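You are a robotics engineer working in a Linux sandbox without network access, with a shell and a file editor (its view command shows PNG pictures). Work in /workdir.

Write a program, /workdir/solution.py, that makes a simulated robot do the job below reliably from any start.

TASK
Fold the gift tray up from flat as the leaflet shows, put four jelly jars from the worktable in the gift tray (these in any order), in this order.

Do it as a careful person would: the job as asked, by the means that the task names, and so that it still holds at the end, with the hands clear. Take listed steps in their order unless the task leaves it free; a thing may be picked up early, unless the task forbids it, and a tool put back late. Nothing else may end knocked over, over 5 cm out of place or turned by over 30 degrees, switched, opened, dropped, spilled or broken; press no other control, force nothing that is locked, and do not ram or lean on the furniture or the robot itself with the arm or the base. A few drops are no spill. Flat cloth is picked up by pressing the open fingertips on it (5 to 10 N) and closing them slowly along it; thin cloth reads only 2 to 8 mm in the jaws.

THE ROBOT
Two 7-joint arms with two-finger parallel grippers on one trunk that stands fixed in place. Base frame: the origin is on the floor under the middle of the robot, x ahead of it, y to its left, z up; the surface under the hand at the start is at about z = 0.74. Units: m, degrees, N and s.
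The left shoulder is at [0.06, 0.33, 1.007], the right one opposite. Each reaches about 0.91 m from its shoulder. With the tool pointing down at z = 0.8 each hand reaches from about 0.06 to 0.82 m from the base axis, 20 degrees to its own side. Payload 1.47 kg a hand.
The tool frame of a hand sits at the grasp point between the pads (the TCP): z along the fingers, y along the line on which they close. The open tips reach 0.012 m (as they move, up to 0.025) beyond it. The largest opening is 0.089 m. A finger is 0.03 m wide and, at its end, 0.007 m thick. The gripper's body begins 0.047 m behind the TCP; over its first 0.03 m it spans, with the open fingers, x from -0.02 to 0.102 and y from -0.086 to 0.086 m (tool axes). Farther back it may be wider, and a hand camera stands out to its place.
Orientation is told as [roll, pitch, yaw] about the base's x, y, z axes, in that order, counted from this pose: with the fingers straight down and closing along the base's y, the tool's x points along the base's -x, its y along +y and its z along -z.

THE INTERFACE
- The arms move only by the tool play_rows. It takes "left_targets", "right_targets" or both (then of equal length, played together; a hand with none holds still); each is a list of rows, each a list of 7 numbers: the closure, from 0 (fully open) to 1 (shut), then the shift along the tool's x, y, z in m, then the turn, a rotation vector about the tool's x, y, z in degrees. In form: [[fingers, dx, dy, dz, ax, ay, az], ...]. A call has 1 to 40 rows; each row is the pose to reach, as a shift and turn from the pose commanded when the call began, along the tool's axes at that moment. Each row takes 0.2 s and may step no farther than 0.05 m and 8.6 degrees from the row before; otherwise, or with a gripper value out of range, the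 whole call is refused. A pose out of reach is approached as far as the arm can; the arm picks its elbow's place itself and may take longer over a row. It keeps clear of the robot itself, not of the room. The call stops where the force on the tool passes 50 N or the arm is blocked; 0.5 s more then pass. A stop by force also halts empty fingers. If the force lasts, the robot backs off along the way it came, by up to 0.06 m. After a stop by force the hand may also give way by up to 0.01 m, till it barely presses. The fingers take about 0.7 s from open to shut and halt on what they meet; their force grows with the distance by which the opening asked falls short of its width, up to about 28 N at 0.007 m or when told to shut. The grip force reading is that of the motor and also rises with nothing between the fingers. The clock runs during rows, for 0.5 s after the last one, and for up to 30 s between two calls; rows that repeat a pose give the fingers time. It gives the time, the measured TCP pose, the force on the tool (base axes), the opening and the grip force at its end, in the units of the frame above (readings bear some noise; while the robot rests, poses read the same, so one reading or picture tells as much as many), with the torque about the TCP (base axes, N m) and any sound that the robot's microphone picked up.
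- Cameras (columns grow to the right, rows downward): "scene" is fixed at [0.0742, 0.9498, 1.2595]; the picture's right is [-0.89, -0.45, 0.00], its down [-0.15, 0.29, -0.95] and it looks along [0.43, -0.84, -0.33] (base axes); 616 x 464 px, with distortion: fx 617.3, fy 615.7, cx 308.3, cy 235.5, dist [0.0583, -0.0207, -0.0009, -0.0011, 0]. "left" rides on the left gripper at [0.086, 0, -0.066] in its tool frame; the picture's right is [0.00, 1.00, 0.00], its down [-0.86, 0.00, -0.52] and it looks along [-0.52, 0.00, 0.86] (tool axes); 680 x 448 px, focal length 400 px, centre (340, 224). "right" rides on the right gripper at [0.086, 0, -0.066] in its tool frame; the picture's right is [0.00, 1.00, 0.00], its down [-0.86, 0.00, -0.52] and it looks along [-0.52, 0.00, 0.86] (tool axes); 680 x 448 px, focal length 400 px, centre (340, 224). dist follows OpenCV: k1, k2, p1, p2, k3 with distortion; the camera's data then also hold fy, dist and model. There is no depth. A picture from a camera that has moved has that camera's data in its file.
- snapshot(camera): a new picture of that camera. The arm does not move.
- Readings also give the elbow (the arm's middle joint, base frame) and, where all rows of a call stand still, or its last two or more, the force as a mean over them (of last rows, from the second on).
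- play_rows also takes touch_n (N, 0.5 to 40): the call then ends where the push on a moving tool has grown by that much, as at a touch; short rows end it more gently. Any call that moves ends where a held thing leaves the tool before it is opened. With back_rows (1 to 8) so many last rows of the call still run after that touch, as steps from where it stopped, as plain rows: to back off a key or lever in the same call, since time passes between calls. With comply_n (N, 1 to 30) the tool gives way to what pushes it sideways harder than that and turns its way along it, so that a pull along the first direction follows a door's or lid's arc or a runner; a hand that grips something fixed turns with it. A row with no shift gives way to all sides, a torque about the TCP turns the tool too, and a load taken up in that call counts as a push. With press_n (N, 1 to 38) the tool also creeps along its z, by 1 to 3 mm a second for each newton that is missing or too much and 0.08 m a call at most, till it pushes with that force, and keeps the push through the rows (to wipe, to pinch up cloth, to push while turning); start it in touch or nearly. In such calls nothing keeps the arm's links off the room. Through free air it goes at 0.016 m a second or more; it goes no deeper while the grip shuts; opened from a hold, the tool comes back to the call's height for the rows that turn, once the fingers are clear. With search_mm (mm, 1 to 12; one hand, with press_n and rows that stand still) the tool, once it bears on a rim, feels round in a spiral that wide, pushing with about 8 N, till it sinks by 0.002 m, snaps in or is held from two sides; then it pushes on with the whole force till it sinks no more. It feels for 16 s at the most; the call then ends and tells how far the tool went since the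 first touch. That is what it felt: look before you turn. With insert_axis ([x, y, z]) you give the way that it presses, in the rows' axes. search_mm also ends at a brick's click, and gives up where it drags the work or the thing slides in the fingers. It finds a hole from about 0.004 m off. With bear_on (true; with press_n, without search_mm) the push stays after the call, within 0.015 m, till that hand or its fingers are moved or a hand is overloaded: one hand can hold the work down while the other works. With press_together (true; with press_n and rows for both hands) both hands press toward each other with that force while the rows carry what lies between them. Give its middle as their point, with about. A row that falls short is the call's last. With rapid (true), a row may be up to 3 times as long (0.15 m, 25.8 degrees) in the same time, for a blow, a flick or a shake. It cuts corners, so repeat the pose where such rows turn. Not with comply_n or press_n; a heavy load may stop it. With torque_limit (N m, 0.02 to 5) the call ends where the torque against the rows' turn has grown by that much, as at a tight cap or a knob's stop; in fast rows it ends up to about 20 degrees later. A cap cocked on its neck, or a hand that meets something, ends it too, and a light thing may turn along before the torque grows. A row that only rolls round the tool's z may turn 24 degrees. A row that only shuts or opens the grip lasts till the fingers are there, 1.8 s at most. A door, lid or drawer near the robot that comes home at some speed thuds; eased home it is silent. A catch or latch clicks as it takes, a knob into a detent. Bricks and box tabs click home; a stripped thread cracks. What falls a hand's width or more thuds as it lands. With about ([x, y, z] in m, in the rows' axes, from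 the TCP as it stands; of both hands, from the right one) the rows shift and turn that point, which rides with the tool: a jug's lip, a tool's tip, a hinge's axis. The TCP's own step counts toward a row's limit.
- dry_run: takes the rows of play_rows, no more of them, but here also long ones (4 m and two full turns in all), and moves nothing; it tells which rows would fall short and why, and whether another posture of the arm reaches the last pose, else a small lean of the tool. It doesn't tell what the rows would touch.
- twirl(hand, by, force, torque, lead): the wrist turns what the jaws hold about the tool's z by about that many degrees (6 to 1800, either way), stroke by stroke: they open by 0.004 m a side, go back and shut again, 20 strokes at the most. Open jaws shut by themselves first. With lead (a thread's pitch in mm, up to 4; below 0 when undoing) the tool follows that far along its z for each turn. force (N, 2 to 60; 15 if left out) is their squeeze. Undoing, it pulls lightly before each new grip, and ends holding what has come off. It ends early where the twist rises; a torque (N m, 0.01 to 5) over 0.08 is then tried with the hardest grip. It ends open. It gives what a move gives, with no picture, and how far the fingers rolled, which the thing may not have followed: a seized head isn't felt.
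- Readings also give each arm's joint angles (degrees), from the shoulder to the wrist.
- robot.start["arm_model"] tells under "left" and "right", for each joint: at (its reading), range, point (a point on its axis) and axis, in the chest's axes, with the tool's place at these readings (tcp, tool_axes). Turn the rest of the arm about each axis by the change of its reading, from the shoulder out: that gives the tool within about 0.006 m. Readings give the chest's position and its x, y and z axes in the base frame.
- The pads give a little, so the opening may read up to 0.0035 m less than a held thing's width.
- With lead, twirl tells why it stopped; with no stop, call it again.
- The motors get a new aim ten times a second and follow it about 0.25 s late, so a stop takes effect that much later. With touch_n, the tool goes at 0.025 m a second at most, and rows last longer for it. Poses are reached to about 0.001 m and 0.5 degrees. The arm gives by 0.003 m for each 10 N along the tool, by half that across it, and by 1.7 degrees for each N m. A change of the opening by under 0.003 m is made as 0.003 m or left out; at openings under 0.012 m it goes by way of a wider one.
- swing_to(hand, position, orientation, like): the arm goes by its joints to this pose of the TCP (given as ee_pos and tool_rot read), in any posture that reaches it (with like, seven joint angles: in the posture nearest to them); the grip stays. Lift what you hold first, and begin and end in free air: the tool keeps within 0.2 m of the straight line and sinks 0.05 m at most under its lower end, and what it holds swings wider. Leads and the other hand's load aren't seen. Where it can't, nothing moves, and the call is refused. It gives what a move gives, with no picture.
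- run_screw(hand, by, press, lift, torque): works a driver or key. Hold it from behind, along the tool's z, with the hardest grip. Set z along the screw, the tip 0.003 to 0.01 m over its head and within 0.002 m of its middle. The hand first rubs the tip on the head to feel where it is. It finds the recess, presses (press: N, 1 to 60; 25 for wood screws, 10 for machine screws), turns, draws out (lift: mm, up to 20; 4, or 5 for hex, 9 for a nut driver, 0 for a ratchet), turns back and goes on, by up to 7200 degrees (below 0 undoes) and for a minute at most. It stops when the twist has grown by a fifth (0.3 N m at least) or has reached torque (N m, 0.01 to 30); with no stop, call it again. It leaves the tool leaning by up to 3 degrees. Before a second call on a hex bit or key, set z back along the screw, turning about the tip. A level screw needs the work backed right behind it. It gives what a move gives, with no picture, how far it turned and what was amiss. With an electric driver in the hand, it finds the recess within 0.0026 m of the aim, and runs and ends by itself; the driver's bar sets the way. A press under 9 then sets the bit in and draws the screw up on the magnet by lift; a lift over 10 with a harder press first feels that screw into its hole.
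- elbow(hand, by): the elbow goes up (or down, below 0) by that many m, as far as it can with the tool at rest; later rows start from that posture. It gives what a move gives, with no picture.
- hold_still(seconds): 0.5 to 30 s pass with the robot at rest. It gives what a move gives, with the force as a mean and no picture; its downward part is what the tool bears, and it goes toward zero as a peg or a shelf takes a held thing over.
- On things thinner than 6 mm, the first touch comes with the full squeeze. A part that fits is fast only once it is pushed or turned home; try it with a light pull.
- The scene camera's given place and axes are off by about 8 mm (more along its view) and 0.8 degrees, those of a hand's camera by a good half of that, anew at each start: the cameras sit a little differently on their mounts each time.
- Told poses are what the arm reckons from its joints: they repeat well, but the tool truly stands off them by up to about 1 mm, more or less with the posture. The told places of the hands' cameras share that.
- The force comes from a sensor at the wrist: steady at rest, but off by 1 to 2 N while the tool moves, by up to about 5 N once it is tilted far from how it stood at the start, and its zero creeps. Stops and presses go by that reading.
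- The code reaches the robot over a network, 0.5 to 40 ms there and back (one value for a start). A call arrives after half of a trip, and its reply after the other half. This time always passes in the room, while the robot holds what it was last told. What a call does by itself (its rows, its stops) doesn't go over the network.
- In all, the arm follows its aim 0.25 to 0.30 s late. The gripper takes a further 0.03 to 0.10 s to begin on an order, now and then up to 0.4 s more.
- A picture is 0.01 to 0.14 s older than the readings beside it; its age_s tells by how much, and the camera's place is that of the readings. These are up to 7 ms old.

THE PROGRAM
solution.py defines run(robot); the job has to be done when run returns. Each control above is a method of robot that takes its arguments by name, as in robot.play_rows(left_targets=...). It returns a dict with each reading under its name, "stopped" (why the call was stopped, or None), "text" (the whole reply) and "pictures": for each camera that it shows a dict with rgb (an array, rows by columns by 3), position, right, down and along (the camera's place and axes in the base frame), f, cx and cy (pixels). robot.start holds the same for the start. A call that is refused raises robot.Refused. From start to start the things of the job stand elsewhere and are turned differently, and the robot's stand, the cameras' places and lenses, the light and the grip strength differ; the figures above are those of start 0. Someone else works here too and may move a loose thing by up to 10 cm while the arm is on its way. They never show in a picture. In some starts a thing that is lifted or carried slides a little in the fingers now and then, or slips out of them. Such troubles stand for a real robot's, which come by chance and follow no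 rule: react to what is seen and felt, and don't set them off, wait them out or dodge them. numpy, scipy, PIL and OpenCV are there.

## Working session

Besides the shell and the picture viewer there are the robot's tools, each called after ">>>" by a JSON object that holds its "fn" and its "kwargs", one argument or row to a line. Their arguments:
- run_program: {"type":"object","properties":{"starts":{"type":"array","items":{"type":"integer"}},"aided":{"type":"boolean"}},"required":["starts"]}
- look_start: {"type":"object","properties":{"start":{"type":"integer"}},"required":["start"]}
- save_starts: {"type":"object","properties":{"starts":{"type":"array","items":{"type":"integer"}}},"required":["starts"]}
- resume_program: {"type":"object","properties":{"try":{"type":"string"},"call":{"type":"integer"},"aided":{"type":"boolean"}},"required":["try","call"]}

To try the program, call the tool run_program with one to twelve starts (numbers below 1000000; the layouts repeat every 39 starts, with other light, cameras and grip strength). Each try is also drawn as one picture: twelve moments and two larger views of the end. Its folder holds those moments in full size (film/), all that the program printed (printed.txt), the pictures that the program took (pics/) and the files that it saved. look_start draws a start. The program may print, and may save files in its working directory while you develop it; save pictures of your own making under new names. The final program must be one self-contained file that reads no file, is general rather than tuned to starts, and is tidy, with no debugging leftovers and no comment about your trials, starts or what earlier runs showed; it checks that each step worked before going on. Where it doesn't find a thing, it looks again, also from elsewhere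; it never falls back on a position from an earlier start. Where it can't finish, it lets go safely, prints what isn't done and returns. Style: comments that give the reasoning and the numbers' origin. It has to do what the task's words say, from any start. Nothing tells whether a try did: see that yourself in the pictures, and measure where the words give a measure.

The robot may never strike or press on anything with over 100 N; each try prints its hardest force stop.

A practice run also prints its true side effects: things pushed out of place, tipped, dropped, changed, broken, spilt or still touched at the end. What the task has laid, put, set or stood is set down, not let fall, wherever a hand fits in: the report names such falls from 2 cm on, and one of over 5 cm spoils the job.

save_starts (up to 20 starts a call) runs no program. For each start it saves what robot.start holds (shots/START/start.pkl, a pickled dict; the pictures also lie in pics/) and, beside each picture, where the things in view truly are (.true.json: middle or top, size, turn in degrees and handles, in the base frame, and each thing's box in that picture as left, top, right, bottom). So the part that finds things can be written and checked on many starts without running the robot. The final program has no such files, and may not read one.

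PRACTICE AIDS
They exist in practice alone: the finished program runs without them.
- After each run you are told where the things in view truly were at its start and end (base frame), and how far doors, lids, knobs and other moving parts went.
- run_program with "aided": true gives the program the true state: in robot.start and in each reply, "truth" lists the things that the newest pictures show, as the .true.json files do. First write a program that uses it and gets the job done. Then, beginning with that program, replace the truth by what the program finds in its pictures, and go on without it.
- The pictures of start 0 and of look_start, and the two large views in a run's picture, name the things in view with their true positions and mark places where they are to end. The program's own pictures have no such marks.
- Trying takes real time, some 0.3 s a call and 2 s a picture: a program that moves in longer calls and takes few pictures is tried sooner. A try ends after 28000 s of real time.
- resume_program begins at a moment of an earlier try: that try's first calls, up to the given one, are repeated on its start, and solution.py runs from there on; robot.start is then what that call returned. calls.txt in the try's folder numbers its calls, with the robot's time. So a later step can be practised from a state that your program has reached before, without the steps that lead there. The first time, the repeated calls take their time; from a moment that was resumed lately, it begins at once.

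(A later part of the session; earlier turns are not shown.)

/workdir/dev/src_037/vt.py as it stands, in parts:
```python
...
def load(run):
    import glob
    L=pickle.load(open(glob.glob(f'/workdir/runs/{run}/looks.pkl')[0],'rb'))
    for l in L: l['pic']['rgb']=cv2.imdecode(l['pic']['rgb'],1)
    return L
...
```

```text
truly, at the end (base frame, m): gift tray middle [0.474, 0.012, 0.741], turned -90.0 degrees; jelly jar middle [0.506, 0.053, 0.771], turned -74.0 degrees; gift tray inside top [0.478, 0.012, 0.743], turned -90.0 degrees; jelly jar middle [0.506, -0.03, 0.771], turned -54.0 degrees; jelly jar middle [0.453, 0.054, 0.771], turned -78.0 degrees; jelly jar middle [0.454, -0.031, 0.771], turned -111.0 degrees; gift tray left wall top middle [0.474, 0.117, 0.794], turned to 93.3 degrees (shut 90.0, open 0.0); gift tray right wall top middle [0.473, -0.093, 0.794], turned to 93.1 degrees (shut 90.0, open 0.0); gift tray left front ear middle [0.437, 0.117, 0.767], turned to 89.6 degrees (shut 90.0, open 0.0); gift tray left outer wall middle [0.474, 0.121, 0.768], turned to 89.5 degrees (shut 90.0, open 0.0); gift tray right outer wall middle [0.473, -0.096, 0.768], turned to 89.5 degrees (shut 90.0, open 0.0); gift tray left inner wall middle [0.474, 0.114, 0.768], turned to 85.9 degrees (shut 90.0, open 0.0); gift tray right inner wall middle [0.473, -0.089, 0.768], turned to 86.1 degrees (shut 90.0, open 0.0); gift tray front wall middle [0.407, 0.012, 0.768], turned to 89.4 degrees (shut 90.0, open 0.0); chew tower leaflet middle [0.681, -0.47, 0.873], turned 90.0 degrees; gift tray back wall middle [0.54, 0.012, 0.768], turned to 89.8 degrees (shut 90.0, open 0.0)
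truly, parts that move: gift tray front wall turns from 90 (shut) to 0 (open) degrees: 0 at the start, 0 to 157.2 on the way, 89.4 at the end; gift tray right inner wall turns from 90 (shut) to 0 (open) degrees: 0 at the start, 0 to 109.3 on the way, 86.1 at the end; gift tray left front ear turns from 90 (shut) to 0 (open) degrees: 0 at the start, -67.1 to 150.5 on the way, 89.6 at the end; gift tray right wall top turns from 90 (shut) to 0 (open) degrees: 0 at the start, 0 to 98.6 on the way, 93.1 at the end; gift tray right outer wall turns from 90 (shut) to 0 (open) degrees: 0 at the start, 0 to 90.5 on the way, 89.5 at the end; gift tray left outer wall turns from 90 (shut) to 0 (open) degrees: 0 at the start, 0 to 90.5 on the way, 89.5 at the end; gift tray right front ear turns from 90 (shut) to 0 (open) degrees: 0 at the start, -67.1 to 147 on the way, 89.6 at the end; gift tray left wall top turns from 90 (shut) to 0 (open) degrees: 0 at the start, 0 to 98.6 on the way, 93.3 at the end
END 367 calls; odd: []

start 54: the program ran to its end; ended at 19 s after 16 calls; force stops 0; side effects: none; picture: runs/039_start54/film.png
truly, at the start (base frame, m): gift tray middle [0.603, 0.109, 0.741], turned -115.0 degrees; jelly jar middle [0.783, -0.066, 0.768], turned -90.0 degrees; gift tray inside top [0.607, 0.108, 0.743], turned -115.0 degrees; jelly jar middle [0.79, 0.196, 0.768], turned -79.0 degrees; jelly jar middle [0.82, 0.088, 0.768], turned -96.0 degrees; jelly jar middle [0.807, 0.004, 0.768], turned -98.0 degrees; gift tray left front ear middle [0.578, 0.27, 0.741], turned to 0.0 degrees (shut 90.0, open 0.0); gift tray front wall middle [0.519, 0.149, 0.741], turned to 0.0 degrees (shut 90.0, open 0.0); gift tray right inner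 wall middle [0.52, -0.066, 0.741], turned to 0.0 degrees (shut 90.0, open 0.0); gift tray right wall top middle [0.533, -0.04, 0.741], turned to 0.0 degrees (shut 90.0, open 0.0); gift tray right front ear middle [0.463, 0.027, 0.741], turned to 0.0 degrees (shut 90.0, open 0.0); gift tray right outer wall middle [0.545, -0.013, 0.741], turned to 0.0 degrees (shut 90.0, open 0.0); gift tray left outer wall middle [0.661, 0.231, 0.741], turned to 0.0 degrees (shut 90.0, open 0.0); gift tray left wall top middle [0.674, 0.258, 0.741], turned to 0.0 degrees (shut 90.0, open 0.0); gift tray right back ear middle [0.628, -0.051, 0.741], turned to 0.0 degrees (shut 90.0, open 0.0); gift tray left inner wall middle [0.686, 0.285, 0.741], turned to 0.0 degrees (shut 90.0, open 0.0)
truly, at the end (base frame, m): gift tray middle [0.603, 0.109, 0.741], turned -115.0 degrees; jelly jar middle [0.783, -0.066, 0.768], turned -90.0 degrees; gift tray inside top [0.607, 0.108, 0.743], turned -115.0 degrees; jelly jar middle [0.79, 0.196, 0.768], turned -79.0 degrees; jelly jar middle [0.82, 0.088, 0.768], turned -96.0 degrees; jelly jar middle [0.807, 0.004, 0.768], turned -98.0 degrees; gift tray left front ear middle [0.578, 0.27, 0.741], turned to 0.0 degrees (shut 90.0, open 0.0); gift tray front wall middle [0.519, 0.149, 0.741], turned to 0.0 degrees (shut 90.0, open 0.0); gift tray right inner wall middle [0.52, -0.066, 0.741], turned to 0.0 degrees (shut 90.0, open 0.0); gift tray right wall top middle [0.533, -0.04, 0.741], turned to 0.0 degrees (shut 90.0, open 0.0); gift tray right front ear middle [0.463, 0.027, 0.741], turned to 0.0 degrees (shut 90.0, open 0.0); gift tray left outer wall middle [0.661, 0.231, 0.741], turned to 0.0 degrees (shut 90.0, open 0.0); gift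 tray left wall top middle [0.674, 0.258, 0.741], turned to 0.0 degrees (shut 90.0, open 0.0); gift tray left inner wall middle [0.686, 0.285, 0.741], turned to 0.0 degrees (shut 90.0, open 0.0); gift tray right outer wall middle [0.545, -0.013, 0.741], turned to 0.0 degrees (shut 90.0, open 0.0); chew tower leaflet middle [0.731, -0.42, 0.873], turned 90.0 degrees
truly, parts that move: gift tray left front ear turns from 90 (shut) to 0 (open) degrees: 0 at the start, 0 to 0 on the way, 0 at the end; gift tray front wall turns from 90 (shut) to 0 (open) degrees: 0 at the start, 0 to 0 on the way, 0 at the end; gift tray right inner wall turns from 90 (shut) to 0 (open) degrees: 0 at the start, 0 to 0 on the way, 0 at the end; gift tray right wall top turns from 90 (shut) to 0 (open) degrees: 0 at the start, 0 to 0 on the way, 0 at the end; gift tray right front ear turns from 90 (shut) to 0 (open) degrees: 0 at the start, 0 to 0 on the way, 0 at the end; gift tray right outer wall turns from 90 (shut) to 0 (open) degrees: 0 at the start, 0 to 0 on the way, 0 at the end; gift tray left outer wall turns from 90 (shut) to 0 (open) degrees: 0 at the start, 0 to 0 on the way, 0 at the end; gift tray left wall top turns from 90 (shut) to 0 (open) degrees: 0 at the start, 0 to 0 on the way, 0 at the end
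Stopped: the table's edge is not to be seen. Not done: bring the blank to the edge; fold the long walls up; fold the ears in; roll the ends over and lock them; slide the tray back; put the jars in. Jars in the tray: 0 of 4.
END 16 calls; odd: ['4 park l left hand', '8 prepare l left h', '10 prepare l left ', '12 prepare l left ', '14 park l left han']

start 55: the program ran to its end; ended at 915 s after 366 calls; force stops 0; side effects: none; picture: runs/039_start55/film.png
truly, at the start (base frame, m): gift tray middle [0.57, 0.063, 0.741], turned -92.0 degrees; jelly jar middle [0.837, -0.088, 0.768], turned -118.0 degrees; gift tray inside top [0.574, 0.063, 0.743], turned -92.0 degrees; jelly jar middle [0.793, 0.178, 0.768], turned -100.0 degrees; jelly jar middle [0.803, 0.002, 0.768], turned -85.0 degrees; jelly jar middle [0.795, 0.099, 0.768], turned -81.0 degrees; gift tray left front ear middle [0.482, 0.2, 0.741], turned to 0.0 degrees (shut 90.0, open 0.0); gift tray right front ear middle [0.474, -0.069, 0.741], turned to 0.0 degrees (shut 90.0, open 0.0); gift tray left inner wall middle [0.576, 0.257, 0.741], turned to 0.0 degrees (shut 90.0, open 0.0); gift tray left wall top middle [0.575, 0.228, 0.741], turned to 0.0 degrees (shut 90.0, open 0.0); gift tray left outer wall middle [0.574, 0.198, 0.741], turned to 0.0 degrees (shut 90.0, open 0.0); gift tray front wall middle [0.477, 0.065, 0.741], turned to 0.0 degrees (shut 90.0, open 0.0); gift tray right inner wall middle [0.564, -0.131, 0.741], turned to 0.0 degrees (shut 90.0, open 0.0); gift tray right wall top middle [0.565, -0.102, 0.741], turned to 0.0 degrees (shut 90.0, open 0.0); gift tray right outer wall middle [0.566, -0.072, 0.741], turned to 0.0 degrees (shut 90.0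, open 0.0); gift tray left back ear middle [0.666, 0.195, 0.741], turned to 0.0 degrees (shut 90.0, open 0.0)
truly, at the end (base frame, m): gift tray middle [0.523, 0.01, 0.741], turned -90.0 degrees; jelly jar middle [0.556, 0.052, 0.771], turned -96.0 degrees; gift tray inside top [0.527, 0.01, 0.743], turned -90.0 degrees; jelly jar middle [0.557, -0.033, 0.771], turned -77.0 degrees; jelly jar middle [0.505, 0.053, 0.771], turned -81.0 degrees; jelly jar middle [0.504, -0.032, 0.771], turned -98.0 degrees; gift tray right wall top middle [0.523, -0.095, 0.794], turned to 94.0 degrees (shut 90.0, open 0.0); gift tray left wall top middle [0.524, 0.116, 0.794], turned to 92.6 degrees (shut 90.0, open 0.0); gift tray right outer wall middle [0.523, -0.098, 0.768], turned to 89.5 degrees (shut 90.0, open 0.0); gift tray left outer wall middle [0.524, 0.119, 0.768], turned to 89.5 degrees (shut 90.0, open 0.0); gift tray right inner wall middle [0.523, -0.091, 0.768], turned to 85.2 degrees (shut 90.0, open 0.0); gift tray left inner wall middle [0.524, 0.112, 0.768], turned to 86.6 degrees (shut 90.0, open 0.0); gift tray right back ear middle [0.56, -0.095, 0.767], turned to 89.6 degrees (shut 90.0, open 0.0); gift tray left back ear middle [0.561, 0.115, 0.767], turned to 89.6 degrees (shut 90.0, open 0.0); chew tower leaflet middle [0.731, -0.42, 0.873], turned 90.0 degrees; gift tray front wall middle [0.457, 0.011, 0.768], turned to 89.6 degrees (shut 90.0, open 0.0)
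truly, parts that move: gift tray left front ear turns from 90 (shut) to 0 (open) degrees: 0 at the start, -68.5 to 149.5 on the way, 89.6 at the end; gift tray right front ear turns from 90 (shut) to 0 (open) degrees: 0 at the start, -68.5 to 147.2 on the way, 89.6 at the end; gift tray left inner wall turns from 90 (shut) to 0 (open) degrees: 0 at the start, 0 to 107.8 on the way, 86.6 at the end; gift tray left wall top turns from 90 (shut) to 0 (open) degrees: 0 at the start, 0 to 98.7 on the way, 92.6 at the end; gift tray left outer wall turns from 90 (shut) to 0 (open) degrees: 0 at the start, 0 to 90.5 on the way, 89.5 at the end; gift tray front wall turns from 90 (shut) to 0 (open) degrees: 0 at the start, 0 to 157.7 on the way, 89.6 at the end; gift tray right inner wall turns from 90 (shut) to 0 (open) degrees: 0 at the start, 0 to 108.4 on the way, 85.2 at the end; gift tray right wall top turns from 90 (shut) to 0 (open) degrees: 0 at the start, 0 to 98.7 on the way, 94 at the end
END 366 calls; odd: []

start 57: the program ran to its end; ended at 1019 s after 412 calls; force stops 0; side effects: none; picture: runs/039_start57/film.png
truly, at the start (base frame, m): gift tray middle [0.586, 0.089, 0.742], turned -129.0 degrees; jelly jar middle [0.778, 0.02, 0.768], turned -95.0 degrees; gift tray inside top [0.589, 0.086, 0.743], turned -129.0 degrees; jelly jar middle [0.772, 0.187, 0.768], turned -71.0 degrees; jelly jar middle [0.767, -0.117, 0.768], turned -114.0 degrees; jelly jar middle [0.784, 0.094, 0.768], turned -106.0 degrees; gift tray front wall middle [0.514, 0.147, 0.742], turned to -0.0 degrees (shut 90.0, open 0.0); gift tray right inner wall middle [0.464, -0.062, 0.742], turned to 0.0 degrees (shut 90.0, open 0.0); gift tray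 right front ear middle [0.43, 0.042, 0.742], turned to 0.0 degrees (shut 90.0, open 0.0); gift tray right wall top middle [0.482, -0.039, 0.742], turned to -0.0 degrees (shut 90.0, open 0.0); gift tray left front ear middle [0.599, 0.251, 0.742], turned to 0.0 degrees (shut 90.0, open 0.0); gift tray right outer wall middle [0.501, -0.016, 0.742], turned to 0.0 degrees (shut 90.0, open 0.0); gift tray right back ear middle [0.573, -0.074, 0.741], turned to 0.0 degrees (shut 90.0, open 0.0); gift tray left outer wall middle [0.671, 0.193, 0.741], turned to -0.0 degrees (shut 90.0, open 0.0); gift tray left wall top middle [0.69, 0.217, 0.741], turned to 0.0 degrees (shut 90.0, open 0.0); gift tray left inner wall middle [0.708, 0.239, 0.741], turned to 0.0 degrees (shut 90.0, open 0.0)
truly, at the end (base frame, m): gift tray middle [0.524, 0.009, 0.741], turned -90.0 degrees; jelly jar middle [0.557, 0.052, 0.771], turned -67.0 degrees; gift tray inside top [0.528, 0.009, 0.743], turned -90.0 degrees; jelly jar middle [0.557, -0.032, 0.771], turned -90.0 degrees; jelly jar middle [0.504, 0.053, 0.771], turned -101.0 degrees; jelly jar middle [0.504, -0.031, 0.771], turned -74.0 degrees; gift tray right wall top middle [0.523, -0.096, 0.794], turned to 94.1 degrees (shut 90.0, open 0.0); gift tray left wall top middle [0.525, 0.115, 0.794], turned to 92.6 degrees (shut 90.0, open 0.0); gift tray left front ear middle [0.488, 0.115, 0.767], turned to 89.6 degrees (shut 90.0, open 0.0); gift tray right outer wall middle [0.523, -0.099, 0.768], turned to 89.5 degrees (shut 90.0, open 0.0); gift tray left outer wall middle [0.525, 0.118, 0.768], turned to 89.5 degrees (shut 90.0, open 0.0); gift tray right inner wall middle [0.523, -0.092, 0.768], turned to 85.2 degrees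 (shut 90.0, open 0.0); gift tray left inner wall middle [0.525, 0.111, 0.768], turned to 86.6 degrees (shut 90.0, open 0.0); gift tray right back ear middle [0.56, -0.096, 0.767], turned to 89.6 degrees (shut 90.0, open 0.0); gift tray left back ear middle [0.562, 0.114, 0.767], turned to 89.6 degrees (shut 90.0, open 0.0); chew tower leaflet middle [0.731, -0.42, 0.873], turned 90.0 degrees
truly, parts that move: gift tray front wall turns from 90 (shut) to 0 (open) degrees: -0 at the start, -0 to 156.9 on the way, 89.5 at the end; gift tray right inner wall turns from 90 (shut) to 0 (open) degrees: 0 at the start, 0 to 100 on the way, 85.2 at the end; gift tray right front ear turns from 90 (shut) to 0 (open) degrees: 0 at the start, -65.9 to 148.1 on the way, 89.6 at the end; gift tray right wall top turns from 90 (shut) to 0 (open) degrees: -0 at the start, -0 to 98.7 on the way, 94.1 at the end; gift tray left front ear turns from 90 (shut) to 0 (open) degrees: 0 at the start, -65.9 to 149.6 on the way, 89.6 at the end; gift tray right outer wall turns from 90 (shut) to 0 (open) degrees: 0 at the start, 0 to 90.5 on the way, 89.5 at the end; gift tray right back ear turns from 90 (shut) to 0 (open) degrees: 0 at the start, -76.2 to 148 on the way, 89.6 at the end; gift tray left outer wall turns from 90 (shut) to 0 (open) degrees: -0 at the start, -0 to 90.5 on the way, 89.5 at the end
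END 412 calls; odd: []
```

```bash
cd /workdir && cp -r src dev/src_039 && cat runs/039_start54/log.txt && python3 - <<'EOF'
import pickle
R=pickle.load(open('runs/039_start54/raw.pkl','rb'))
for n,st,c,h,k,rep in R[:5]:
    print(n,st,c,h,k); print(rep['text'][:900]); print()
EOF
grep '^  !' runs/039_start52/log.txt runs/039_start39/log.txt
```

```text
  ! 4 park l left hand out of reach, approached as far as the arm can  [0.6, 0.1, -0.2]
  ! 8 prepare l left hand out of reach, approached as far as the arm can  [0.4, 0.2, 0.4]
edge None
  ! 10 prepare l left hand out of reach, approached as far as the arm can  [0.1, -0.2, 0.3]
edge None
  ! 12 prepare l left hand out of reach, approached as far as the arm can  [0.2, 0.2, -0.4]
edge None
  ! 14 park l left hand out of reach, approached as far as the arm can  [-0.1, -0.1, 0.1]
4 park play_rows left {}
t: 4.5
left_ee_pos: [0.3588, 0.3113, 0.9913]
left_tool_rot: [0.3, 0.2, 74.6]
left_ft_force: [0.6, 0.1, -0.2]
left_wrist_torque: [-0.01, 0.09, 0.0]
left_opening: 0.0887
left_finger_force: 0.1
left_joint angles: [-127.1, -115.7, 28.6, 131.8, 64.0, 151.7, 175.2]
left_elbow: [0.252, 0.1191, 0.922]
left hand out of reach, approached as far as the arm can: row 15 (row 15: joint 2, 7 at its end (1 is at the shoulder); short by 0.002 m and 8.0 degrees)
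right_ee_pos: [0.4533, -0.0924, 1.0218]
right_tool_rot: [0.0, -0.1, 0.0]
right_ft_force: [0.4, -0.4, 0.1]
right_wrist_torque: [0.07, 0.06, 0.0]
right_opening: 0.0887
right_finger_force: 0.2
right_joint angles: [25.5, -3.7, 5.4, 112.0, 0.3, 71.6, -149.2]
right_elbow: [0.0878, -0.311, 1.3031]
left joints allow a turn about the tool's z of: [360.0, 0.0]
chest position: [-0.0, -0.0001, 1.0071]
chest axes: [[1.0, 0.0, 0.0], [0.0, 1.0, 0.0], [0.0, 0.0, 

5 park swing_to left {'hand': 'left', 'position': [0.3588, 0.3113, 0.9913], 'orientation': [0.3, 0.2, 74.6], 'like': [-98.5, -115.7, 0, 131.8, 0, 151.7, 175.2]}
t: 5.3
left_ee_pos: [0.3586, 0.3111, 0.9916]
left_tool_rot: [0.3, 0.3, 74.5]
left_ft_force: [0.4, 0.1, 0.1]
left_wrist_torque: [-0.02, 0.06, 0.0]
left_opening: 0.0887
left_finger_force: 0.1
left_joint angles: [-127.1, -115.6, 28.6, 131.8, 63.9, 151.6, 175.1]
left_elbow: [0.2509, 0.118, 0.9221]
right_ee_pos: [0.4533, -0.0924, 1.0218]
right_tool_rot: [0.0, -0.1, 0.0]
right_ft_force: [0.6, -0.3, 0.1]
right_wrist_torque: [0.05, 0.09, 0.01]
right_opening: 0.0887
right_finger_force: 0.0
right_joint angles: [25.5, -3.6, 5.4, 112.0, 0.3, 71.6, -149.2]
right_elbow: [0.0878, -0.311, 1.3031]
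chest position: [-0.0, -0.0001, 1.0071]
chest axes: [[1.0, 0.0, 0.0], [0.0, 1.0, 0.0], [0.0, 0.0, 1.0]]

6 park play_rows right {}
t: 12.4
left_ee_pos: [0.3587, 0.3113, 0.9914]
left_tool_rot: [0.3, 0.3, 74.5]
left_ft_force: [0.3, 0.3, -0.3]
left_wrist_torque: [-0.04, 0.04, 0.0]
left_opening: 0.0887
left_finger_force: 0.1
left_joint angles: [-127.1, -115.6, 28.7, 131.8, 63.9, 151.6, 175.1]
left_elbow: [0.2509, 0.118, 0.9221]
right_ee_pos: [0.3604, -0.2896, 0.9905]
right_tool_rot: [0.0, -0.1, -179.9]
right_ft_force: [0.1, -0.4, -0.4]
right_wrist_torque: [0.07, -0.02, 0.0]
right_opening: 0.0887
right_finger_force: 0.0
right_joint angles: [-22.0, -37.9, 24.1, 143.2, 15.2, 72.8, -7.2]
right_elbow: [-0.0639, -0.2568, 1.2679]
right joints allow a turn about the tool's z of: [250.0, -260.0]
chest position: [-0.0, -0.0001, 1.0071]
chest axes: [[1.0, 0.0, 0.0], [0.0, 1.0, 0.0], [0.0, 0.0, 1.0]]

7 park swing_to right {'hand': 'right', 'position': [0.3604, -0.2896, 0.9905], 'orientation': [0.0, -0.1, -179.9], 'like': [2.1000000000000014, -37.9, 0, 143.2, 0, 72.8, -7.2]}
t: 13.5
left_ee_pos: [0.3587, 0.3112, 0.9915]
left_tool_rot: [0.3, 0.3, 74.5]
left_ft_force: [0.4, 0.2, 0.0]
left_wrist_torque: [-0.04, 0.07, 0.01]
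left_opening: 0.0887
left_finger_force: 0.0
left_joint angles: [-127.1, -115.6, 28.7, 131.8, 63.9, 151.6, 175.1]
left_elbow: [0.2509, 0.118, 0.9221]
right_ee_pos: [0.3603, -0.2901, 0.9902]
right_tool_rot: [0.0, -0.1, -179.9]
right_ft_force: [0.4, -0.1, -0.1]
right_wrist_torque: [0.05, 0.05, 0.01]
right_opening: 0.0887
right_finger_force: 0.1
right_joint angles: [-4.4, -34.8, 9.9, 143.7, 5.9, 70.9, 1.7]
right_elbow: [-0.064, -0.311, 1.277]
chest position: [-0.0, -0.0001, 1.0071]
chest axes: [[1.0, 0.0, 0.0], [0.0, 1.0, 0.0], [0.0, 0.0, 1.0]]

8 prepare play_rows left {}
t: 14.3
left_ee_pos: [0.3597, 0.311, 0.9915]
left_tool_rot: [0.3, 0.3, 75.0]
left_ft_force: [0.4, 0.2, 0.4]
left_wrist_torque: [-0.03, 0.05, 0.01]
left_opening: 0.0887
left_finger_force: 0.1
left_joint angles: [-127.2, -115.6, 28.6, 131.7, 64.2, 151.8, 175.8]
left_elbow: [0.2521, 0.119, 0.9221]
left hand out of reach, approached as far as the arm can: row 1 (row 1: joint 2, 7 at its end (1 is at the shoulder); short by 0.032 m and 8.0 degrees)
right_ee_pos: [0.3602, -0.2899, 0.9904]
right_tool_rot: [0.0, -0.1, -179.8]
right_ft_force: [0.5, -0.2, 0.0]
right_wrist_torque: [0.06, 0.06, 0.01]
right_opening: 0.0887
right_finger_force: 0.2
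right_joint angles: [-4.5, -34.8, 10.0, 143.7, 6.0, 70.9, 1.6]
right_elbow: [-0.064, -0.311, 1.277]
left joints allow a turn about the tool's z of: [360.0, 0.0]
chest position: [-0.0, -0.0001, 1.0071]
chest axes: [[1.0, 0.0, 0.0], [0.0, 1.0, 0.0], [0.0, 0.0,

runs/039_start52/log.txt:  ! 231 roll_end l [] in row 1 (left hand): the held thing left the tool; the comman [0.5, -0.6, -0.9]
runs/039_start52/log.txt:  ! 232 roll_end l [] in row 1 (left hand): the held thing left the tool; the comman [0.2, -2.6, -2.0]
runs/039_start52/log.txt:  ! 303 slide l [] in row 3 (left hand): the held thing left the tool; the comman [0.1, 0.7, -0.3]
runs/039_start39/log.txt:  ! 260 roll_end r [] in row 3 (right hand): the held thing left the tool; the comma [-0.3, 2.1, 2.3]
```

View /workdir/runs/039_start54/film.png

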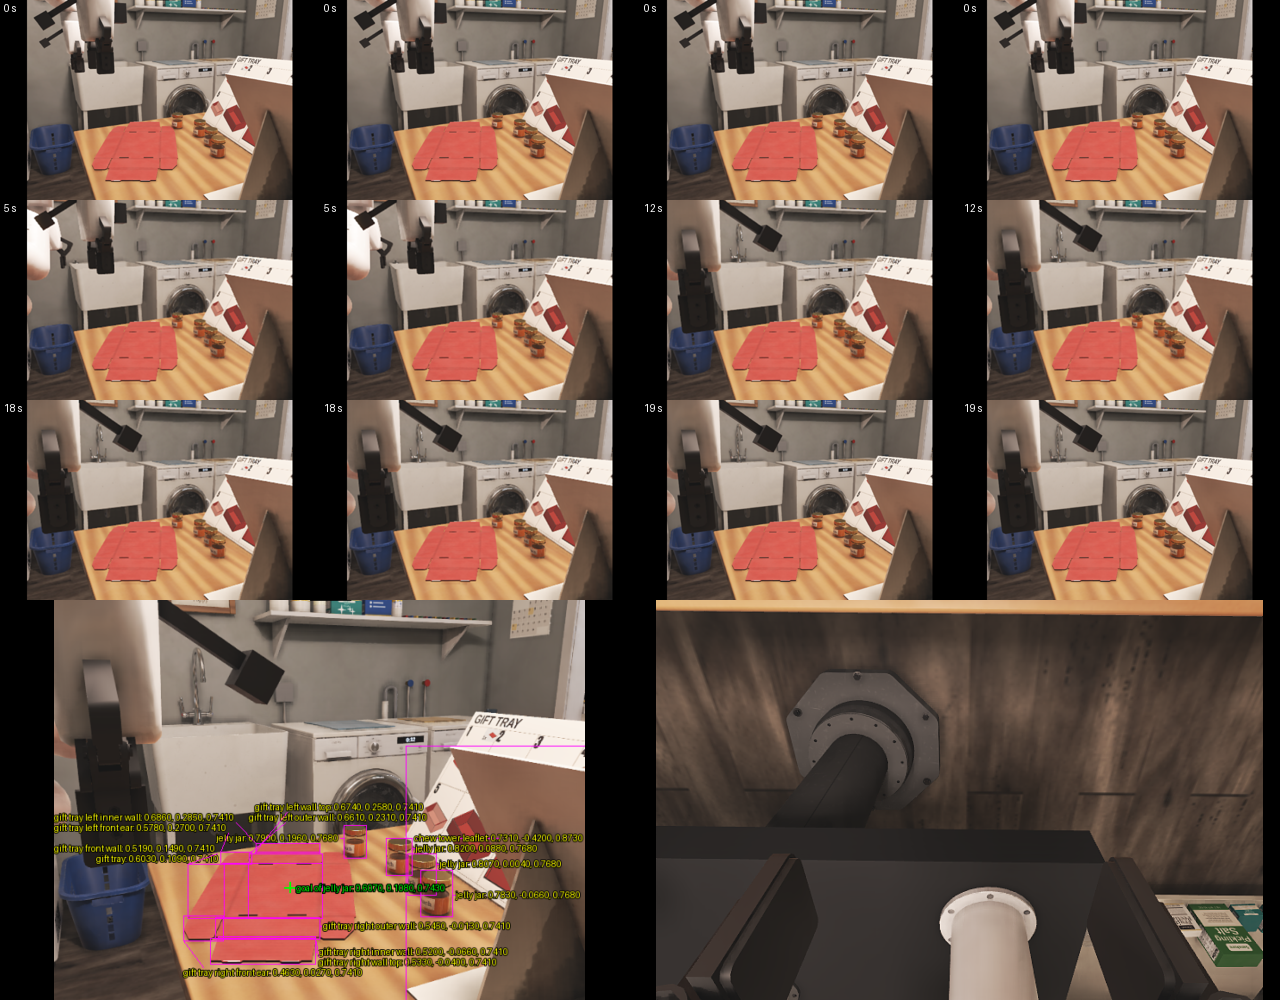

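```bash
cd /workdir && python3 - <<'EOF'
import pickle,glob,numpy as np
np.set_printoptions(precision=2,suppress=True,linewidth=200)
rows=[]
for f in sorted(glob.glob('shots/*/start.pkl'),key=lambda f:int(f.split('/')[1])):
    s=pickle.load(open(f,'rb')); n=int(f.split('/')[1])
    print(n,n%39,np.round(s['left_joint angles']).astype(int),np.array(s['left_ee_pos']),'|',np.round(s['right_joint angles']).astype(int),np.array(s['right_ee_pos']))
print(s['arm_model']['left'])
EOF
head -c 1500 runs/039_start54/calls.txt; ls runs/039_start54
```

```text
0 0 [  28   -6    2  109    0   77 -150] [0.45 0.11 1.05] | [  79  -35  -47  124  -25   82 -138] [ 0.41 -0.21  1.04]
1 1 [  39  -17  -15  120   -4   76 -154] [0.43 0.18 1.05] | [  82  -29  -47  117  -21   84 -139] [ 0.42 -0.19  1.07]
2 2 [  38  -19  -15  118   -5   81 -155] [0.42 0.2  1.08] | [  84  -25  -49  114  -19   83 -140] [ 0.43 -0.17  1.07]
3 3 [  36  -25  -16  122   -7   82 -157] [0.4  0.23 1.08] | [  84  -17  -52  123  -14   68 -142] [ 0.44 -0.14  0.99]
4 4 [  40  -11  -13  123   -3   68 -152] [0.44 0.15 1.  ] | [  83  -17  -51  120  -14   72 -142] [ 0.44 -0.14  1.02]
5 5 [ 121  -33  -98   99  -34   78 -150] [0.58 0.27 1.  ] | [  36   -6   -7  120   -1   66 -151] [ 0.45 -0.12  0.99]
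6 6 [  36  -27  -17  129   -8   77 -157] [0.4  0.24 1.04] | [  86  -21  -51  114  -17   80 -140] [ 0.44 -0.15  1.06]
7 7 [  77  -22  -65  120  -21   71 -159] [0.49 0.3  1.  ] | [ -52   41   87  101  -42   80 -137] [ 0.57 -0.2   0.97]
8 8 [  44  -17   -7  117   -2   79 -142] [0.38 0.1  1.07] | [ -54   41   84   96  -41   82 -144] [ 0.59 -0.25  0.99]
9 9 [  39  -17  -15  119   -4   78 -154] [0.43 0.18 1.06] | [  79  -34  -45  121  -24   85 -139] [ 0.41 -0.22  1.06]
10 10 [ 109  -47  -82  103  -46   87 -146] [0.56 0.32 1.  ] | [  83  -18  -51  119  -15   73 -142] [ 0.44 -0.15  1.02]
11 11 [  75  -23  -53  120  -19   75 -150] [0.46 0.24 1.02] | [  84  -25  -50  116  -19   82 -140] [ 0.43 -0.17  1.06]
12 12 [  39  -16  -15  122   -4   74 -154] [0.43 0.18 1.03] | [ 103  -29  -86  111  -31   73 -153] [ 0.54 -0.3   0.98]
13 13 [  38  -22  -16  125   -6   76 -156] [0.41 0.21 1.04] | [  62  -21  -23  119   -8   81 -138] [ 0.37 -0.12  1.07]
14 14 [  38  -20  -16  126   -6   74 -155] [0.42 0.2  1.03] | [  83  -22  -51  122  -18   73 -140] [ 0.43 -0.16  1.02]
15 15 [  39  -18  -15  122   -5   76 -154] [0.42 0.19 1.04] | [  83  -19  -50  116  -14   77 -142] [ 0.44 -0.15  1.05]
16 16 [  39  -18  -15  125   -5   73 -154] [0.42 0.19 1.03] | [  82  -26  -49  121  -20   77 -140] [ 0.43 -0.18  1.03]
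17 17 [  65  -37  -48  129  -27   79 -151] [0.42 0.31 1.02] | [  29    2    6  109    0   69 -145] [ 0.46 -0.05  1.  ]
18 18 [  95  -24  -72  120  -25   70 -146] [0.49 0.22 0.98] | [  83  -18  -50  118  -14   74 -142] [ 0.44 -0.14  1.03]
19 19 [  39  -14  -14  125   -4   68 -153] [0.43 0.17 1.  ] | [  78  -36  -44  120  -24   88 -139] [ 0.4  -0.22  1.08]
20 20 [ 131  -40  -96   99  -40   80 -138] [0.57 0.19 0.98] | [  80  -34  -47  125  -25   81 -138] [ 0.41 -0.21  1.04]
21 21 [  81  -47  -46  127  -32   90 -134] [0.39 0.25 1.05] | [  30   -4    0  117    0   67 -149] [ 0.45 -0.1   0.99]
22 22 [  38  -21  -15  121   -5   79 -155] [0.42 0.2  1.06] | [ -60   35   91  107  -36   76 -140] [ 0.54 -0.21  0.98]
23 23 [  44  -18   -7  117   -2   81 -143] [0.38 0.11 1.08] | [ 107  -36  -87  106  -37   78 -151] [ 0.55 -0.31  0.99]
24 24 [  74  -28  -56  120  -23   77 -153] [0.47 0.28 1.03] | [  83  -19  -51  120  -15   73 -142] [ 0.44 -0.15  1.02]
25 25 [  38  -21  -15  121   -6   80 -156] [0.41 0.21 1.07] | [  80  -31  -49  125  -23   78 -139] [ 0.42 -0.2   1.03]
26 26 [  40  -14  -14  117   -4   76 -153] [0.43 0.16 1.05] | [  80  -31  -48  124  -23   79 -139] [ 0.42 -0.2   1.03]
27 27 [  61  -20  -22  118   -8   81 -138] [0.37 0.11 1.08] | [  79  -36  -44  119  -24   89 -139] [ 0.4  -0.22  1.08]
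28 28 [  39  -17  -15  119   -4   78 -154] [0.43 0.18 1.06] | [ -74   26   96  113  -27   72 -148] [ 0.52 -0.24  0.99]
29 29 [  80  -21  -56  123  -18   70 -147] [0.46 0.21 1.  ] | [  60  -11  -31  120   -6   70 -148] [ 0.44 -0.14  1.01]
30 30 [  40  -14  -14  116   -4   78 -153] [0.43 0.16 1.06] | [ 117  -44  -88   97  -45   86 -147] [ 0.58 -0.3   1.  ]
31 31 [  39  -16  -14  118   -4   77 -154] [0.43 0.17 1.06] | [  78  -35  -46  123  -24   84 -139] [ 0.41 -0.22  1.05]
32 32 [  39  -14  -14  126   -4   67 -153] [0.43 0.17 0.99] | [  92  -43  -60  124  -37   83 -134] [ 0.44 -0.24  1.01]
33 33 [  35  -30  -17  129   -8   80 -159] [0.39 0.26 1.06] | [  83  -18  -50  116  -14   77 -142] [ 0.44 -0.14  1.04]
34 34 [  40  -10  -13  122   -2   68 -151] [0.44 0.14 1.  ] | [  79  -34  -46  123  -24   83 -139] [ 0.41 -0.21  1.05]
35 35 [  40  -17  -15  121   -5   76 -153] [0.42 0.18 1.05] | [  49  -17  -11  117   -3   80 -141] [ 0.38 -0.1   1.07]
36 36 [  60  -32  -33  122  -17   86 -148] [0.4  0.24 1.08] | [  31   -4    0  111    0   73 -149] [ 0.45 -0.1   1.03]
37 37 [  37  -25  -17  127   -7   77 -156] [0.4  0.23 1.04] | [  83  -18  -50  118  -15   74 -142] [ 0.44 -0.15  1.03]
38 38 [  44  -18   -7  118   -2   79 -142] [0.38 0.1  1.07] | [  79  -28  -64  124  -26   70 -153] [ 0.48 -0.29  0.98]
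1000 25 [  50  -10  -21  115   -4   75 -150] [0.44 0.13 1.04] | [  90  -32  -62  124  -29   75 -139] [ 0.45 -0.21  1.  ]
1001 26 [  40  -13  -14  119   -3   73 -152] [0.44 0.15 1.03] | [  94  -43  -58  120  -36   87 -133] [ 0.44 -0.23  1.04]
1002 27 [  39  -15  -14  126   -4   69 -154] [0.43 0.18 1.  ] | [  77  -30  -60  127  -27   71 -150] [ 0.46 -0.28  0.98]
1003 28 [  38  -18  -14  116   -4   81 -154] [0.42 0.19 1.08] | [ 101  -35  -72  114  -34   80 -141] [ 0.5  -0.24  1.01]
1004 29 [  38  -20  -16  127   -6   73 -155] [0.42 0.2  1.02] | [  82  -28  -47  115  -20   85 -140] [ 0.42 -0.19  1.08]
1005 30 [  39  -13  -14  126   -3   67 -153] [0.43 0.16 0.99] | [  80  -31  -48  125  -23   78 -139] [ 0.42 -0.2   1.03]
1006 31 [  40  -10  -13  123   -2   66 -152] [0.44 0.14 0.99] | [  80  -32  -48  125  -24   79 -139] [ 0.42 -0.2   1.03]
1007 32 [  39  -16  -14  114   -4   81 -154] [0.43 0.18 1.08] | [  83  -18  -51  121  -15   72 -142] [ 0.44 -0.15  1.01]
1008 33 [ -92   31  104  119  -32   72 -155] [0.51 0.33 0.97] | [  28   -1    4  114    0   67 -148] [ 0.46 -0.08  0.99]
1009 34 [  42  -15   -4  115   -1   80 -142] [0.38 0.09 1.07] | [  79  -35  -71  121  -34   75 -158] [ 0.49 -0.37  0.98]
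1010 35 [  64  -24  -35  117  -13   83 -147] [0.42 0.2  1.08] | [  43   -8  -14  112   -2   75 -150] [ 0.45 -0.12  1.05]
1011 36 [  70  -30  -51  125  -24   77 -150] [0.44 0.27 1.02] | [  37   -8    4  109    0   80 -140] [ 0.39 -0.04  1.07]
1012 37 [  40  -15  -14  117   -4   78 -153] [0.43 0.17 1.06] | [ -52   41   89  102  -41   80 -135] [ 0.55 -0.18  0.98]
1013 38 [  40  -13  -14  119   -3   74 -152] [0.44 0.16 1.04] | [ 117  -42  -89  103  -43   81 -143] [ 0.57 -0.27  0.98]
1014 0 [  39  -13  -14  124   -3   68 -153] [0.43 0.16 1.  ] | [  81  -28  -49  123  -22   77 -139] [ 0.42 -0.19  1.03]
1015 1 [  40   -9  -12  121   -2   68 -151] [0.44 0.13 1.  ] | [  81  -33  -46  117  -23   87 -139] [ 0.41 -0.21  1.08]
1016 2 [  41   -9  -13  120   -2   69 -151] [0.44 0.13 1.01] | [  81  -29  -50  127  -23   74 -139] [ 0.42 -0.19  1.01]
1017 3 [ -25   17   43   99  -12   69 -159] [0.59 0.22 0.98] | [  48  -19  -11  119   -4   79 -142] [ 0.38 -0.11  1.07]
1018 4 [ 113  -49  -86  102  -49   85 -146] [0.57 0.32 0.98] | [ 102  -36  -66  119  -33   80 -132] [ 0.46 -0.19  1.01]
1019 5 [  38  -19  -14  117   -5   81 -155] [0.42 0.19 1.08] | [  21   -3    5  109    0   74 -154] [ 0.48 -0.13  1.04]
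{'at': [38.27, -18.75, -14.54, 117.18, -4.71, 81.01, -154.84], 'range': [[-175.0, 175.0], [-116.0, 118.0], [-175.0, 175.0], [-3.0, 181.0], [-175.0, 175.0], [-95.0, 178.0], [-175.0, 175.0]], 'point': [[0.06, 0.33, 0.0], [0.06, 0.33, 0.0], [-0.0139, 0.3883, 0.2774], [0.032, 0.3689, 0.2938], [0.3517, 0.2254, 0.3168], [0.3517, 0.2254, 0.3168], [0.4205, 0.1931, 0.2198]], 'axis': [[0.0, 0.0, -1.0], [0.6193, 0.7852, 0.0], [0.2524, -0.1991, -0.9469], [0.4128, 0.9072, -0.0807], [-0.8938, 0.4206, 0.1557], [0.4258, 0.9048, 0.0004], [-0.0007, -0.0001, 1.0]], 'slides': [False, False, False, False, False, False, False], 'tcp': [0.4206, 0.1931, 0.07], 'tool_axes': [[-1.0, 0.0007, -0.0007], [0.0007, 1.0, 0.0001], [0.0007, 0.0001, -1.0]]}
1 0.1 s snapshot
2 0.1 s snapshot
3 0.2 s snapshot
4 4.5 s play_rows
5 5.3 s swing_to
6 12.4 s play_rows
7 13.5 s swing_to
8 14.3 s play_rows
9 14.3 s snapshot
10 15.2 s play_rows
11 15.2 s snapshot
12 16.1 s play_rows
13 16.1 s snapshot
14 17.0 s play_rows
15 17.8 s swing_to
16 18.9 s play_rows
calls.txt
film
film.png
log.txt
looks.pkl
pics
printed.txt
raw.pkl
solution.py
```

>>> {"fn": "save_starts", "kwargs": {
  "starts": [54]
}}

```text
shots/54: start.pkl, pics/000_scene.true.json, pics/000_right.true.json, pics/000_left.true.json
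```

```bash
cd /workdir && python3 - <<'EOF'
import pickle,glob,numpy as np
np.set_printoptions(precision=2,suppress=True,linewidth=200)
s=pickle.load(open('shots/54/start.pkl','rb'))
for h in ('left','right'): print(s[h+'_joint angles'],s[h+'_ee_pos'],s[h+'_elbow'],s[h+'_tool_rot'])
print(s['arm_model']['right'])
# joints after first park in all full runs
for d in sorted(glob.glob('runs/03[79]_*')):
    R=pickle.load(open(d+'/raw.pkl','rb'))
    o=[]
    for n,st,c,h,k,rep in R[:4]:
        if st=='park': o.append('%s%s %s'%(c[0],h[0],np.round(rep[h+'_joint angles']).astype(int).tolist()))
    print(d[5:],' '.join(o))
EOF
```

```text
[-67.3, -35.6, 60.3, 128.7, 31.9, 73.6, 157.7] [0.4516, 0.2967, 0.9799] [0.0438, 0.174, 1.2601] [-0.1, 0.0, 0.0]
[25.5, -3.6, 5.4, 112.0, 0.3, 71.6, -149.2] [0.4533, -0.0924, 1.0218] [0.0878, -0.311, 1.3031] [0.0, -0.1, 0.0]
{'at': [25.53, -3.64, 5.45, 111.96, 0.34, 71.62, -149.18], 'range': [[-175.0, 175.0], [-116.0, 118.0], [-175.0, 175.0], [-3.0, 181.0], [-175.0, 175.0], [-95.0, 178.0], [-175.0, 175.0]], 'point': [[0.06, -0.33, 0.0], [0.06, -0.33, 0.0], [0.0432, -0.338, 0.2924], [0.0881, -0.311, 0.2957], [0.3879, -0.1314, 0.2616], [0.3879, -0.1314, 0.2616], [0.4532, -0.0924, 0.1646]], 'axis': [[0.0, 0.0, 1.0], [-0.431, 0.9023, 0.0], [-0.0573, -0.0274, 0.998], [-0.5146, 0.8574, -0.006], [0.8149, 0.4869, -0.3145], [-0.513, 0.8584, -0.0003], [0.0009, 0.0002, -1.0]], 'slides': [False, False, False, False, False, False, False], 'tcp': [0.4534, -0.0923, 0.0148], 'tool_axes': [[-1.0, -0.0008, -0.0009], [-0.0008, 1.0, 0.0002], [0.0009, 0.0002, -1.0]]}
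037_start1 pl [-10, -36, 11, 144, 7, 71, -3] pr [23, -35, -13, 144, -8, 71, 15] sr [10, -34, -2, 144, -1, 70, 9]
037_start17 pl [14, -35, -9, 144, -5, 71, 9] pr [-19, -37, 22, 143, 14, 72, -6] sr [-1, -34, 7, 144, 4, 71, 3]
037_start19 pl [-10, -36, 11, 144, 7, 71, -3] pr [22, -35, -12, 144, -7, 71, 15] sr [10, -34, -2, 144, -1, 70, 8]
037_start2 pl [-10, -36, 11, 144, 7, 71, -3] pr [23, -35, -12, 144, -7, 71, 15] sr [10, -34, -2, 144, -1, 70, 9]
037_start26 pl [-8, -35, 10, 144, 6, 71, -2] pr [22, -35, -12, 144, -7, 71, 15]
037_start31 pl [-10, -36, 11, 144, 7, 71, -3] pr [22, -35, -12, 144, -7, 71, 15]
037_start33 pl [-10, -36, 12, 144, 7, 71, -3] pr [21, -35, -11, 144, -7, 71, 14]
037_start36 pl [8, -35, -4, 144, -2, 71, 6] pr [-17, -37, 20, 144, 12, 72, -5] sr [-1, -35, 7, 144, 5, 70, 3]
037_start4 pl [-9, -35, 10, 144, 6, 71, -2] pr [21, -35, -11, 144, -7, 71, 14]
037_start5 pl [23, -36, -16, 144, -10, 72, 13] sl [8, -35, -3, 144, -2, 71, 6] pr [-11, -36, 15, 144, 10, 71, -2] sr [-1, -34, 7, 144, 4, 71, 3]
037_start6 pl [-10, -36, 11, 144, 7, 71, -3] pr [23, -35, -13, 144, -8, 71, 15] sr [11, -34, -3, 144, -2, 70, 9]
037_start9 pl [-10, -35, 11, 144, 7, 71, -3] pr [22, -35, -12, 144, -7, 71, 15]
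039_start39 pl [-13, -36, 14, 144, 8, 71, -4] sl [-2, -35, 5, 144, 3, 71, 1] pr [22, -35, -12, 144, -7, 71, 14]
039_start42 pl [-10, -36, 11, 144, 7, 71, -3] pr [21, -35, -11, 144, -7, 71, 14]
039_start46 pl [-10, -36, 11, 144, 7, 71, -3] pr [6, -34, 1, 144, 1, 70, 7]
039_start47 pl [-20, -37, 20, 144, 12, 72, -8] sl [-2, -35, 4, 144, 3, 71, 1] pr [22, -35, -12, 144, -7, 71, 14]
039_start49 pl [20, -36, -14, 144, -8, 71, 12] sl [7, -35, -2, 144, -1, 71, 5] pr [-21, -38, 23, 143, 15, 73, -6] sr [-2, -35, 8, 144, 5, 71, 3]
039_start50 pl [-10, -36, 11, 144, 7, 71, -3] pr [23, -35, -13, 144, -8, 71, 15] sr [10, -34, -2, 144, -1, 70, 9]
039_start51 pl [-8, -36, 10, 144, 6, 71, -2] pr [27, -36, -16, 144, -10, 71, 17] sr [18, -35, -9, 144, -5, 71, 12]
039_start52 pl [-10, -36, 12, 144, 7, 71, -3] pr [22, -35, -12, 144, -7, 71, 14]
039_start53 pl [-10, -35, 11, 144, 7, 71, -3] pr [22, -35, -12, 144, -7, 71, 15] sr [10, -34, -2, 144, -1, 71, 9]
039_start54 pl [-127, -116, 29, 132, 64, 152, 175] sl [-127, -116, 29, 132, 64, 152, 175] pr [-22, -38, 24, 143, 15, 73, -7] sr [-4, -35, 10, 144, 6, 71, 2]
039_start55 pl [-10, -35, 12, 144, 7, 71, -3] pr [6, -34, 1, 144, 1, 70, 7]
039_start57 pl [-10, -36, 11, 144, 7, 71, -3] pr [21, -35, -11, 144, -7, 71, 14]
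```

```bash
cd /workdir && python3 - <<'EOF'
import pickle,glob,numpy as np
for d in ['runs/039_start39','runs/039_start42']:
    R=pickle.load(open(d+'/raw.pkl','rb'))
    for n,st,c,h,k,rep in R:
        if st=='park' and rep[h+'_ee_pos'][2]>0.97: print(n,c[0],h[0],np.round(rep[h+'_joint angles']).astype(int).tolist(),np.round(rep[h+'_ee_pos'],2),round(rep[h+'_tool_rot'][2]))
    print()
# extreme joints over all runs
lo={h:np.full(7,999.) for h in('left','right')}; hi={h:np.full(7,-999.) for h in lo}
for d in glob.glob('runs/03[79]_*'):
    if '54' in d: continue
    for n,st,c,h,k,rep in pickle.load(open(d+'/raw.pkl','rb'))[4:]:
        for h in lo: lo[h]=np.minimum(lo[h],rep[h+'_joint angles']); hi[h]=np.maximum(hi[h],rep[h+'_joint angles'])
print(lo,hi)
EOF
```

```text
4 p l [-13, -36, 14, 144, 8, 71, -4] [0.36 0.31 0.99] -180
5 s l [-2, -35, 5, 144, 3, 71, 1] [0.36 0.31 0.99] 180
6 p r [22, -35, -12, 144, -7, 71, 14] [ 0.36 -0.29  0.99] -180
32 p r [9, -14, -3, 128, -1, 66, 6] [ 0.46 -0.29  0.99] 180
45 p l [-36, -18, 35, 128, 11, 67, -7] [0.46 0.31 0.99] -180
46 s l [-5, -14, 7, 128, 2, 66, 1] [0.46 0.31 0.99] -180
49 p r [9, -14, -3, 127, -1, 66, 6] [ 0.46 -0.29  0.99] 180
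78 p r [-86, 53, 115, 124, -47, 87, 45] [ 0.46 -0.29  0.99] -180
79 s r [4, -13, 2, 127, 1, 66, 5] [ 0.46 -0.29  0.99] -180
82 p r [4, -14, 2, 128, 0, 66, 5] [ 0.46 -0.29  0.99] -180
113 p r [-79, 64, 116, 122, -54, 96, -129] [ 0.46 -0.29  0.99] 0
114 s r [46, -17, -37, 127, -11, 67, -165] [ 0.46 -0.29  0.99] 0
157 p l [18, -14, -14, 127, -4, 66, -174] [0.46 0.31 0.99] 0
158 s l [14, -14, -10, 127, -2, 66, -175] [0.46 0.31 0.99] 0
159 p r [22, -14, -15, 128, -4, 66, 9] [ 0.46 -0.29  0.99] 180
160 s r [9, -14, -3, 128, 0, 66, 6] [ 0.46 -0.29  0.99] 180
231 p r [27, -15, -20, 128, -5, 66, -170] [ 0.46 -0.29  0.99] 0
232 s r [10, -14, -4, 128, -1, 66, -174] [ 0.46 -0.29  0.99] 0
233 p l [48, -18, -40, 127, -13, 68, 14] [0.46 0.31 0.99] -180
234 s l [12, -14, -9, 128, -2, 66, 5] [0.46 0.31 0.99] -180
295 p l [10, -14, -7, 128, -2, 66, 4] [0.46 0.31 0.99] 180
296 p r [49, -18, -39, 127, -12, 67, 16] [ 0.46 -0.29  0.99] 180
297 s r [15, -14, -8, 127, -2, 66, 8] [ 0.46 -0.29  0.99] 180
312 p r [15, -14, -8, 127, -2, 66, 8] [ 0.46 -0.29  0.99] 180
349 p l [13, -14, -9, 127, -2, 67, 5] [0.46 0.31 0.99] -180
380 p l [13, -14, -9, 128, -2, 66, 5] [0.46 0.31 0.99] -180
381 p r [28, -15, -20, 128, -5, 66, 10] [ 0.46 -0.29  0.99] -180
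382 s r [6, -14, -1, 128, 0, 66, 5] [ 0.46 -0.29  0.99] -180

4 p l [-10, -36, 11, 144, 7, 71, -3] [0.36 0.31 0.99] -180
5 p r [21, -35, -11, 144, -7, 71, 14] [ 0.36 -0.29  0.99] -180
32 p l [-28, -26, 27, 135, 12, 69, -7] [0.42 0.31 0.99] -180
33 s l [-4, -23, 6, 135, 2, 67, 2] [0.42 0.31 0.99] -180
46 p r [1, -22, 5, 135, 2, 67, 4] [ 0.42 -0.29  0.99] -180
49 p r [1, -23, 5, 136, 2, 67, 5] [ 0.41 -0.29  0.99] -180
78 p r [30, -25, -21, 136, -9, 68, 15] [ 0.41 -0.29  0.99] 180
79 s r [9, -23, -2, 136, -1, 67, 7] [ 0.41 -0.29  0.99] 180
82 p r [9, -23, -2, 136, -1, 68, 7] [ 0.41 -0.29  0.99] 180
113 p r [15, -23, -7, 136, -3, 68, -171] [ 0.41 -0.29  0.99] 0
156 p l [32, -26, -25, 136, -12, 68, -166] [0.41 0.31 0.99] 0
157 s l [13, -24, -9, 136, -4, 68, -173] [0.41 0.31 0.99] 0
158 p r [-11, -24, 16, 136, 7, 68, 0] [ 0.41 -0.29  0.99] -180
159 s r [2, -23, 4, 136, 2, 67, 5] [ 0.41 -0.29  0.99] -180
230 p r [34, -26, -24, 136, -11, 68, -163] [ 0.41 -0.29  0.99] 0
231 s r [14, -23, -7, 136, -3, 68, -171] [ 0.41 -0.29  0.99] 0
232 p l [39, -28, -31, 136, -15, 70, 17] [0.41 0.31 0.99] -180
233 s l [16, -24, -11, 136, -4, 68, 7] [0.41 0.31 0.99] -180
277 p l [13, -24, -8, 136, -4, 67, 6] [0.41 0.31 0.99] 180
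278 p r [41, -27, -30, 136, -14, 69, 19] [ 0.41 -0.29  0.99] 180
279 s r [16, -23, -9, 136, -4, 68, 10] [ 0.41 -0.29  0.99] 180
294 p r [16, -23, -9, 136, -4, 68, 10] [ 0.41 -0.29  0.99] -180
346 p l [61, -38, -47, 135, -28, 74, 28] [0.41 0.31 0.99] 180
347 s l [22, -25, -16, 136, -8, 68, 10] [0.41 0.31 0.99] 180
363 p l [22, -25, -16, 136, -7, 68, 10] [0.41 0.31 0.99] 180
364 s l [6, -24, -2, 136, -1, 68, 4] [0.41 0.31 0.99] 180
365 p r [12, -23, -5, 136, -2, 67, 8] [ 0.41 -0.29  0.99] 180

{'left': array([-116.1,  -69.8, -146.4,   46.8, -101.5,   -9.2, -176.5]), 'right': array([-114. ,  -82.4, -123.6,   52. , -115.1,  -22.3, -176.5])} {'left': array([148.9,  79.4, 130.8, 173. ,  47.1,  81.2, 132.3]), 'right': array([155.6,  84.4, 152.1, 174.8,  28.8, 113. , 176. ])}
```

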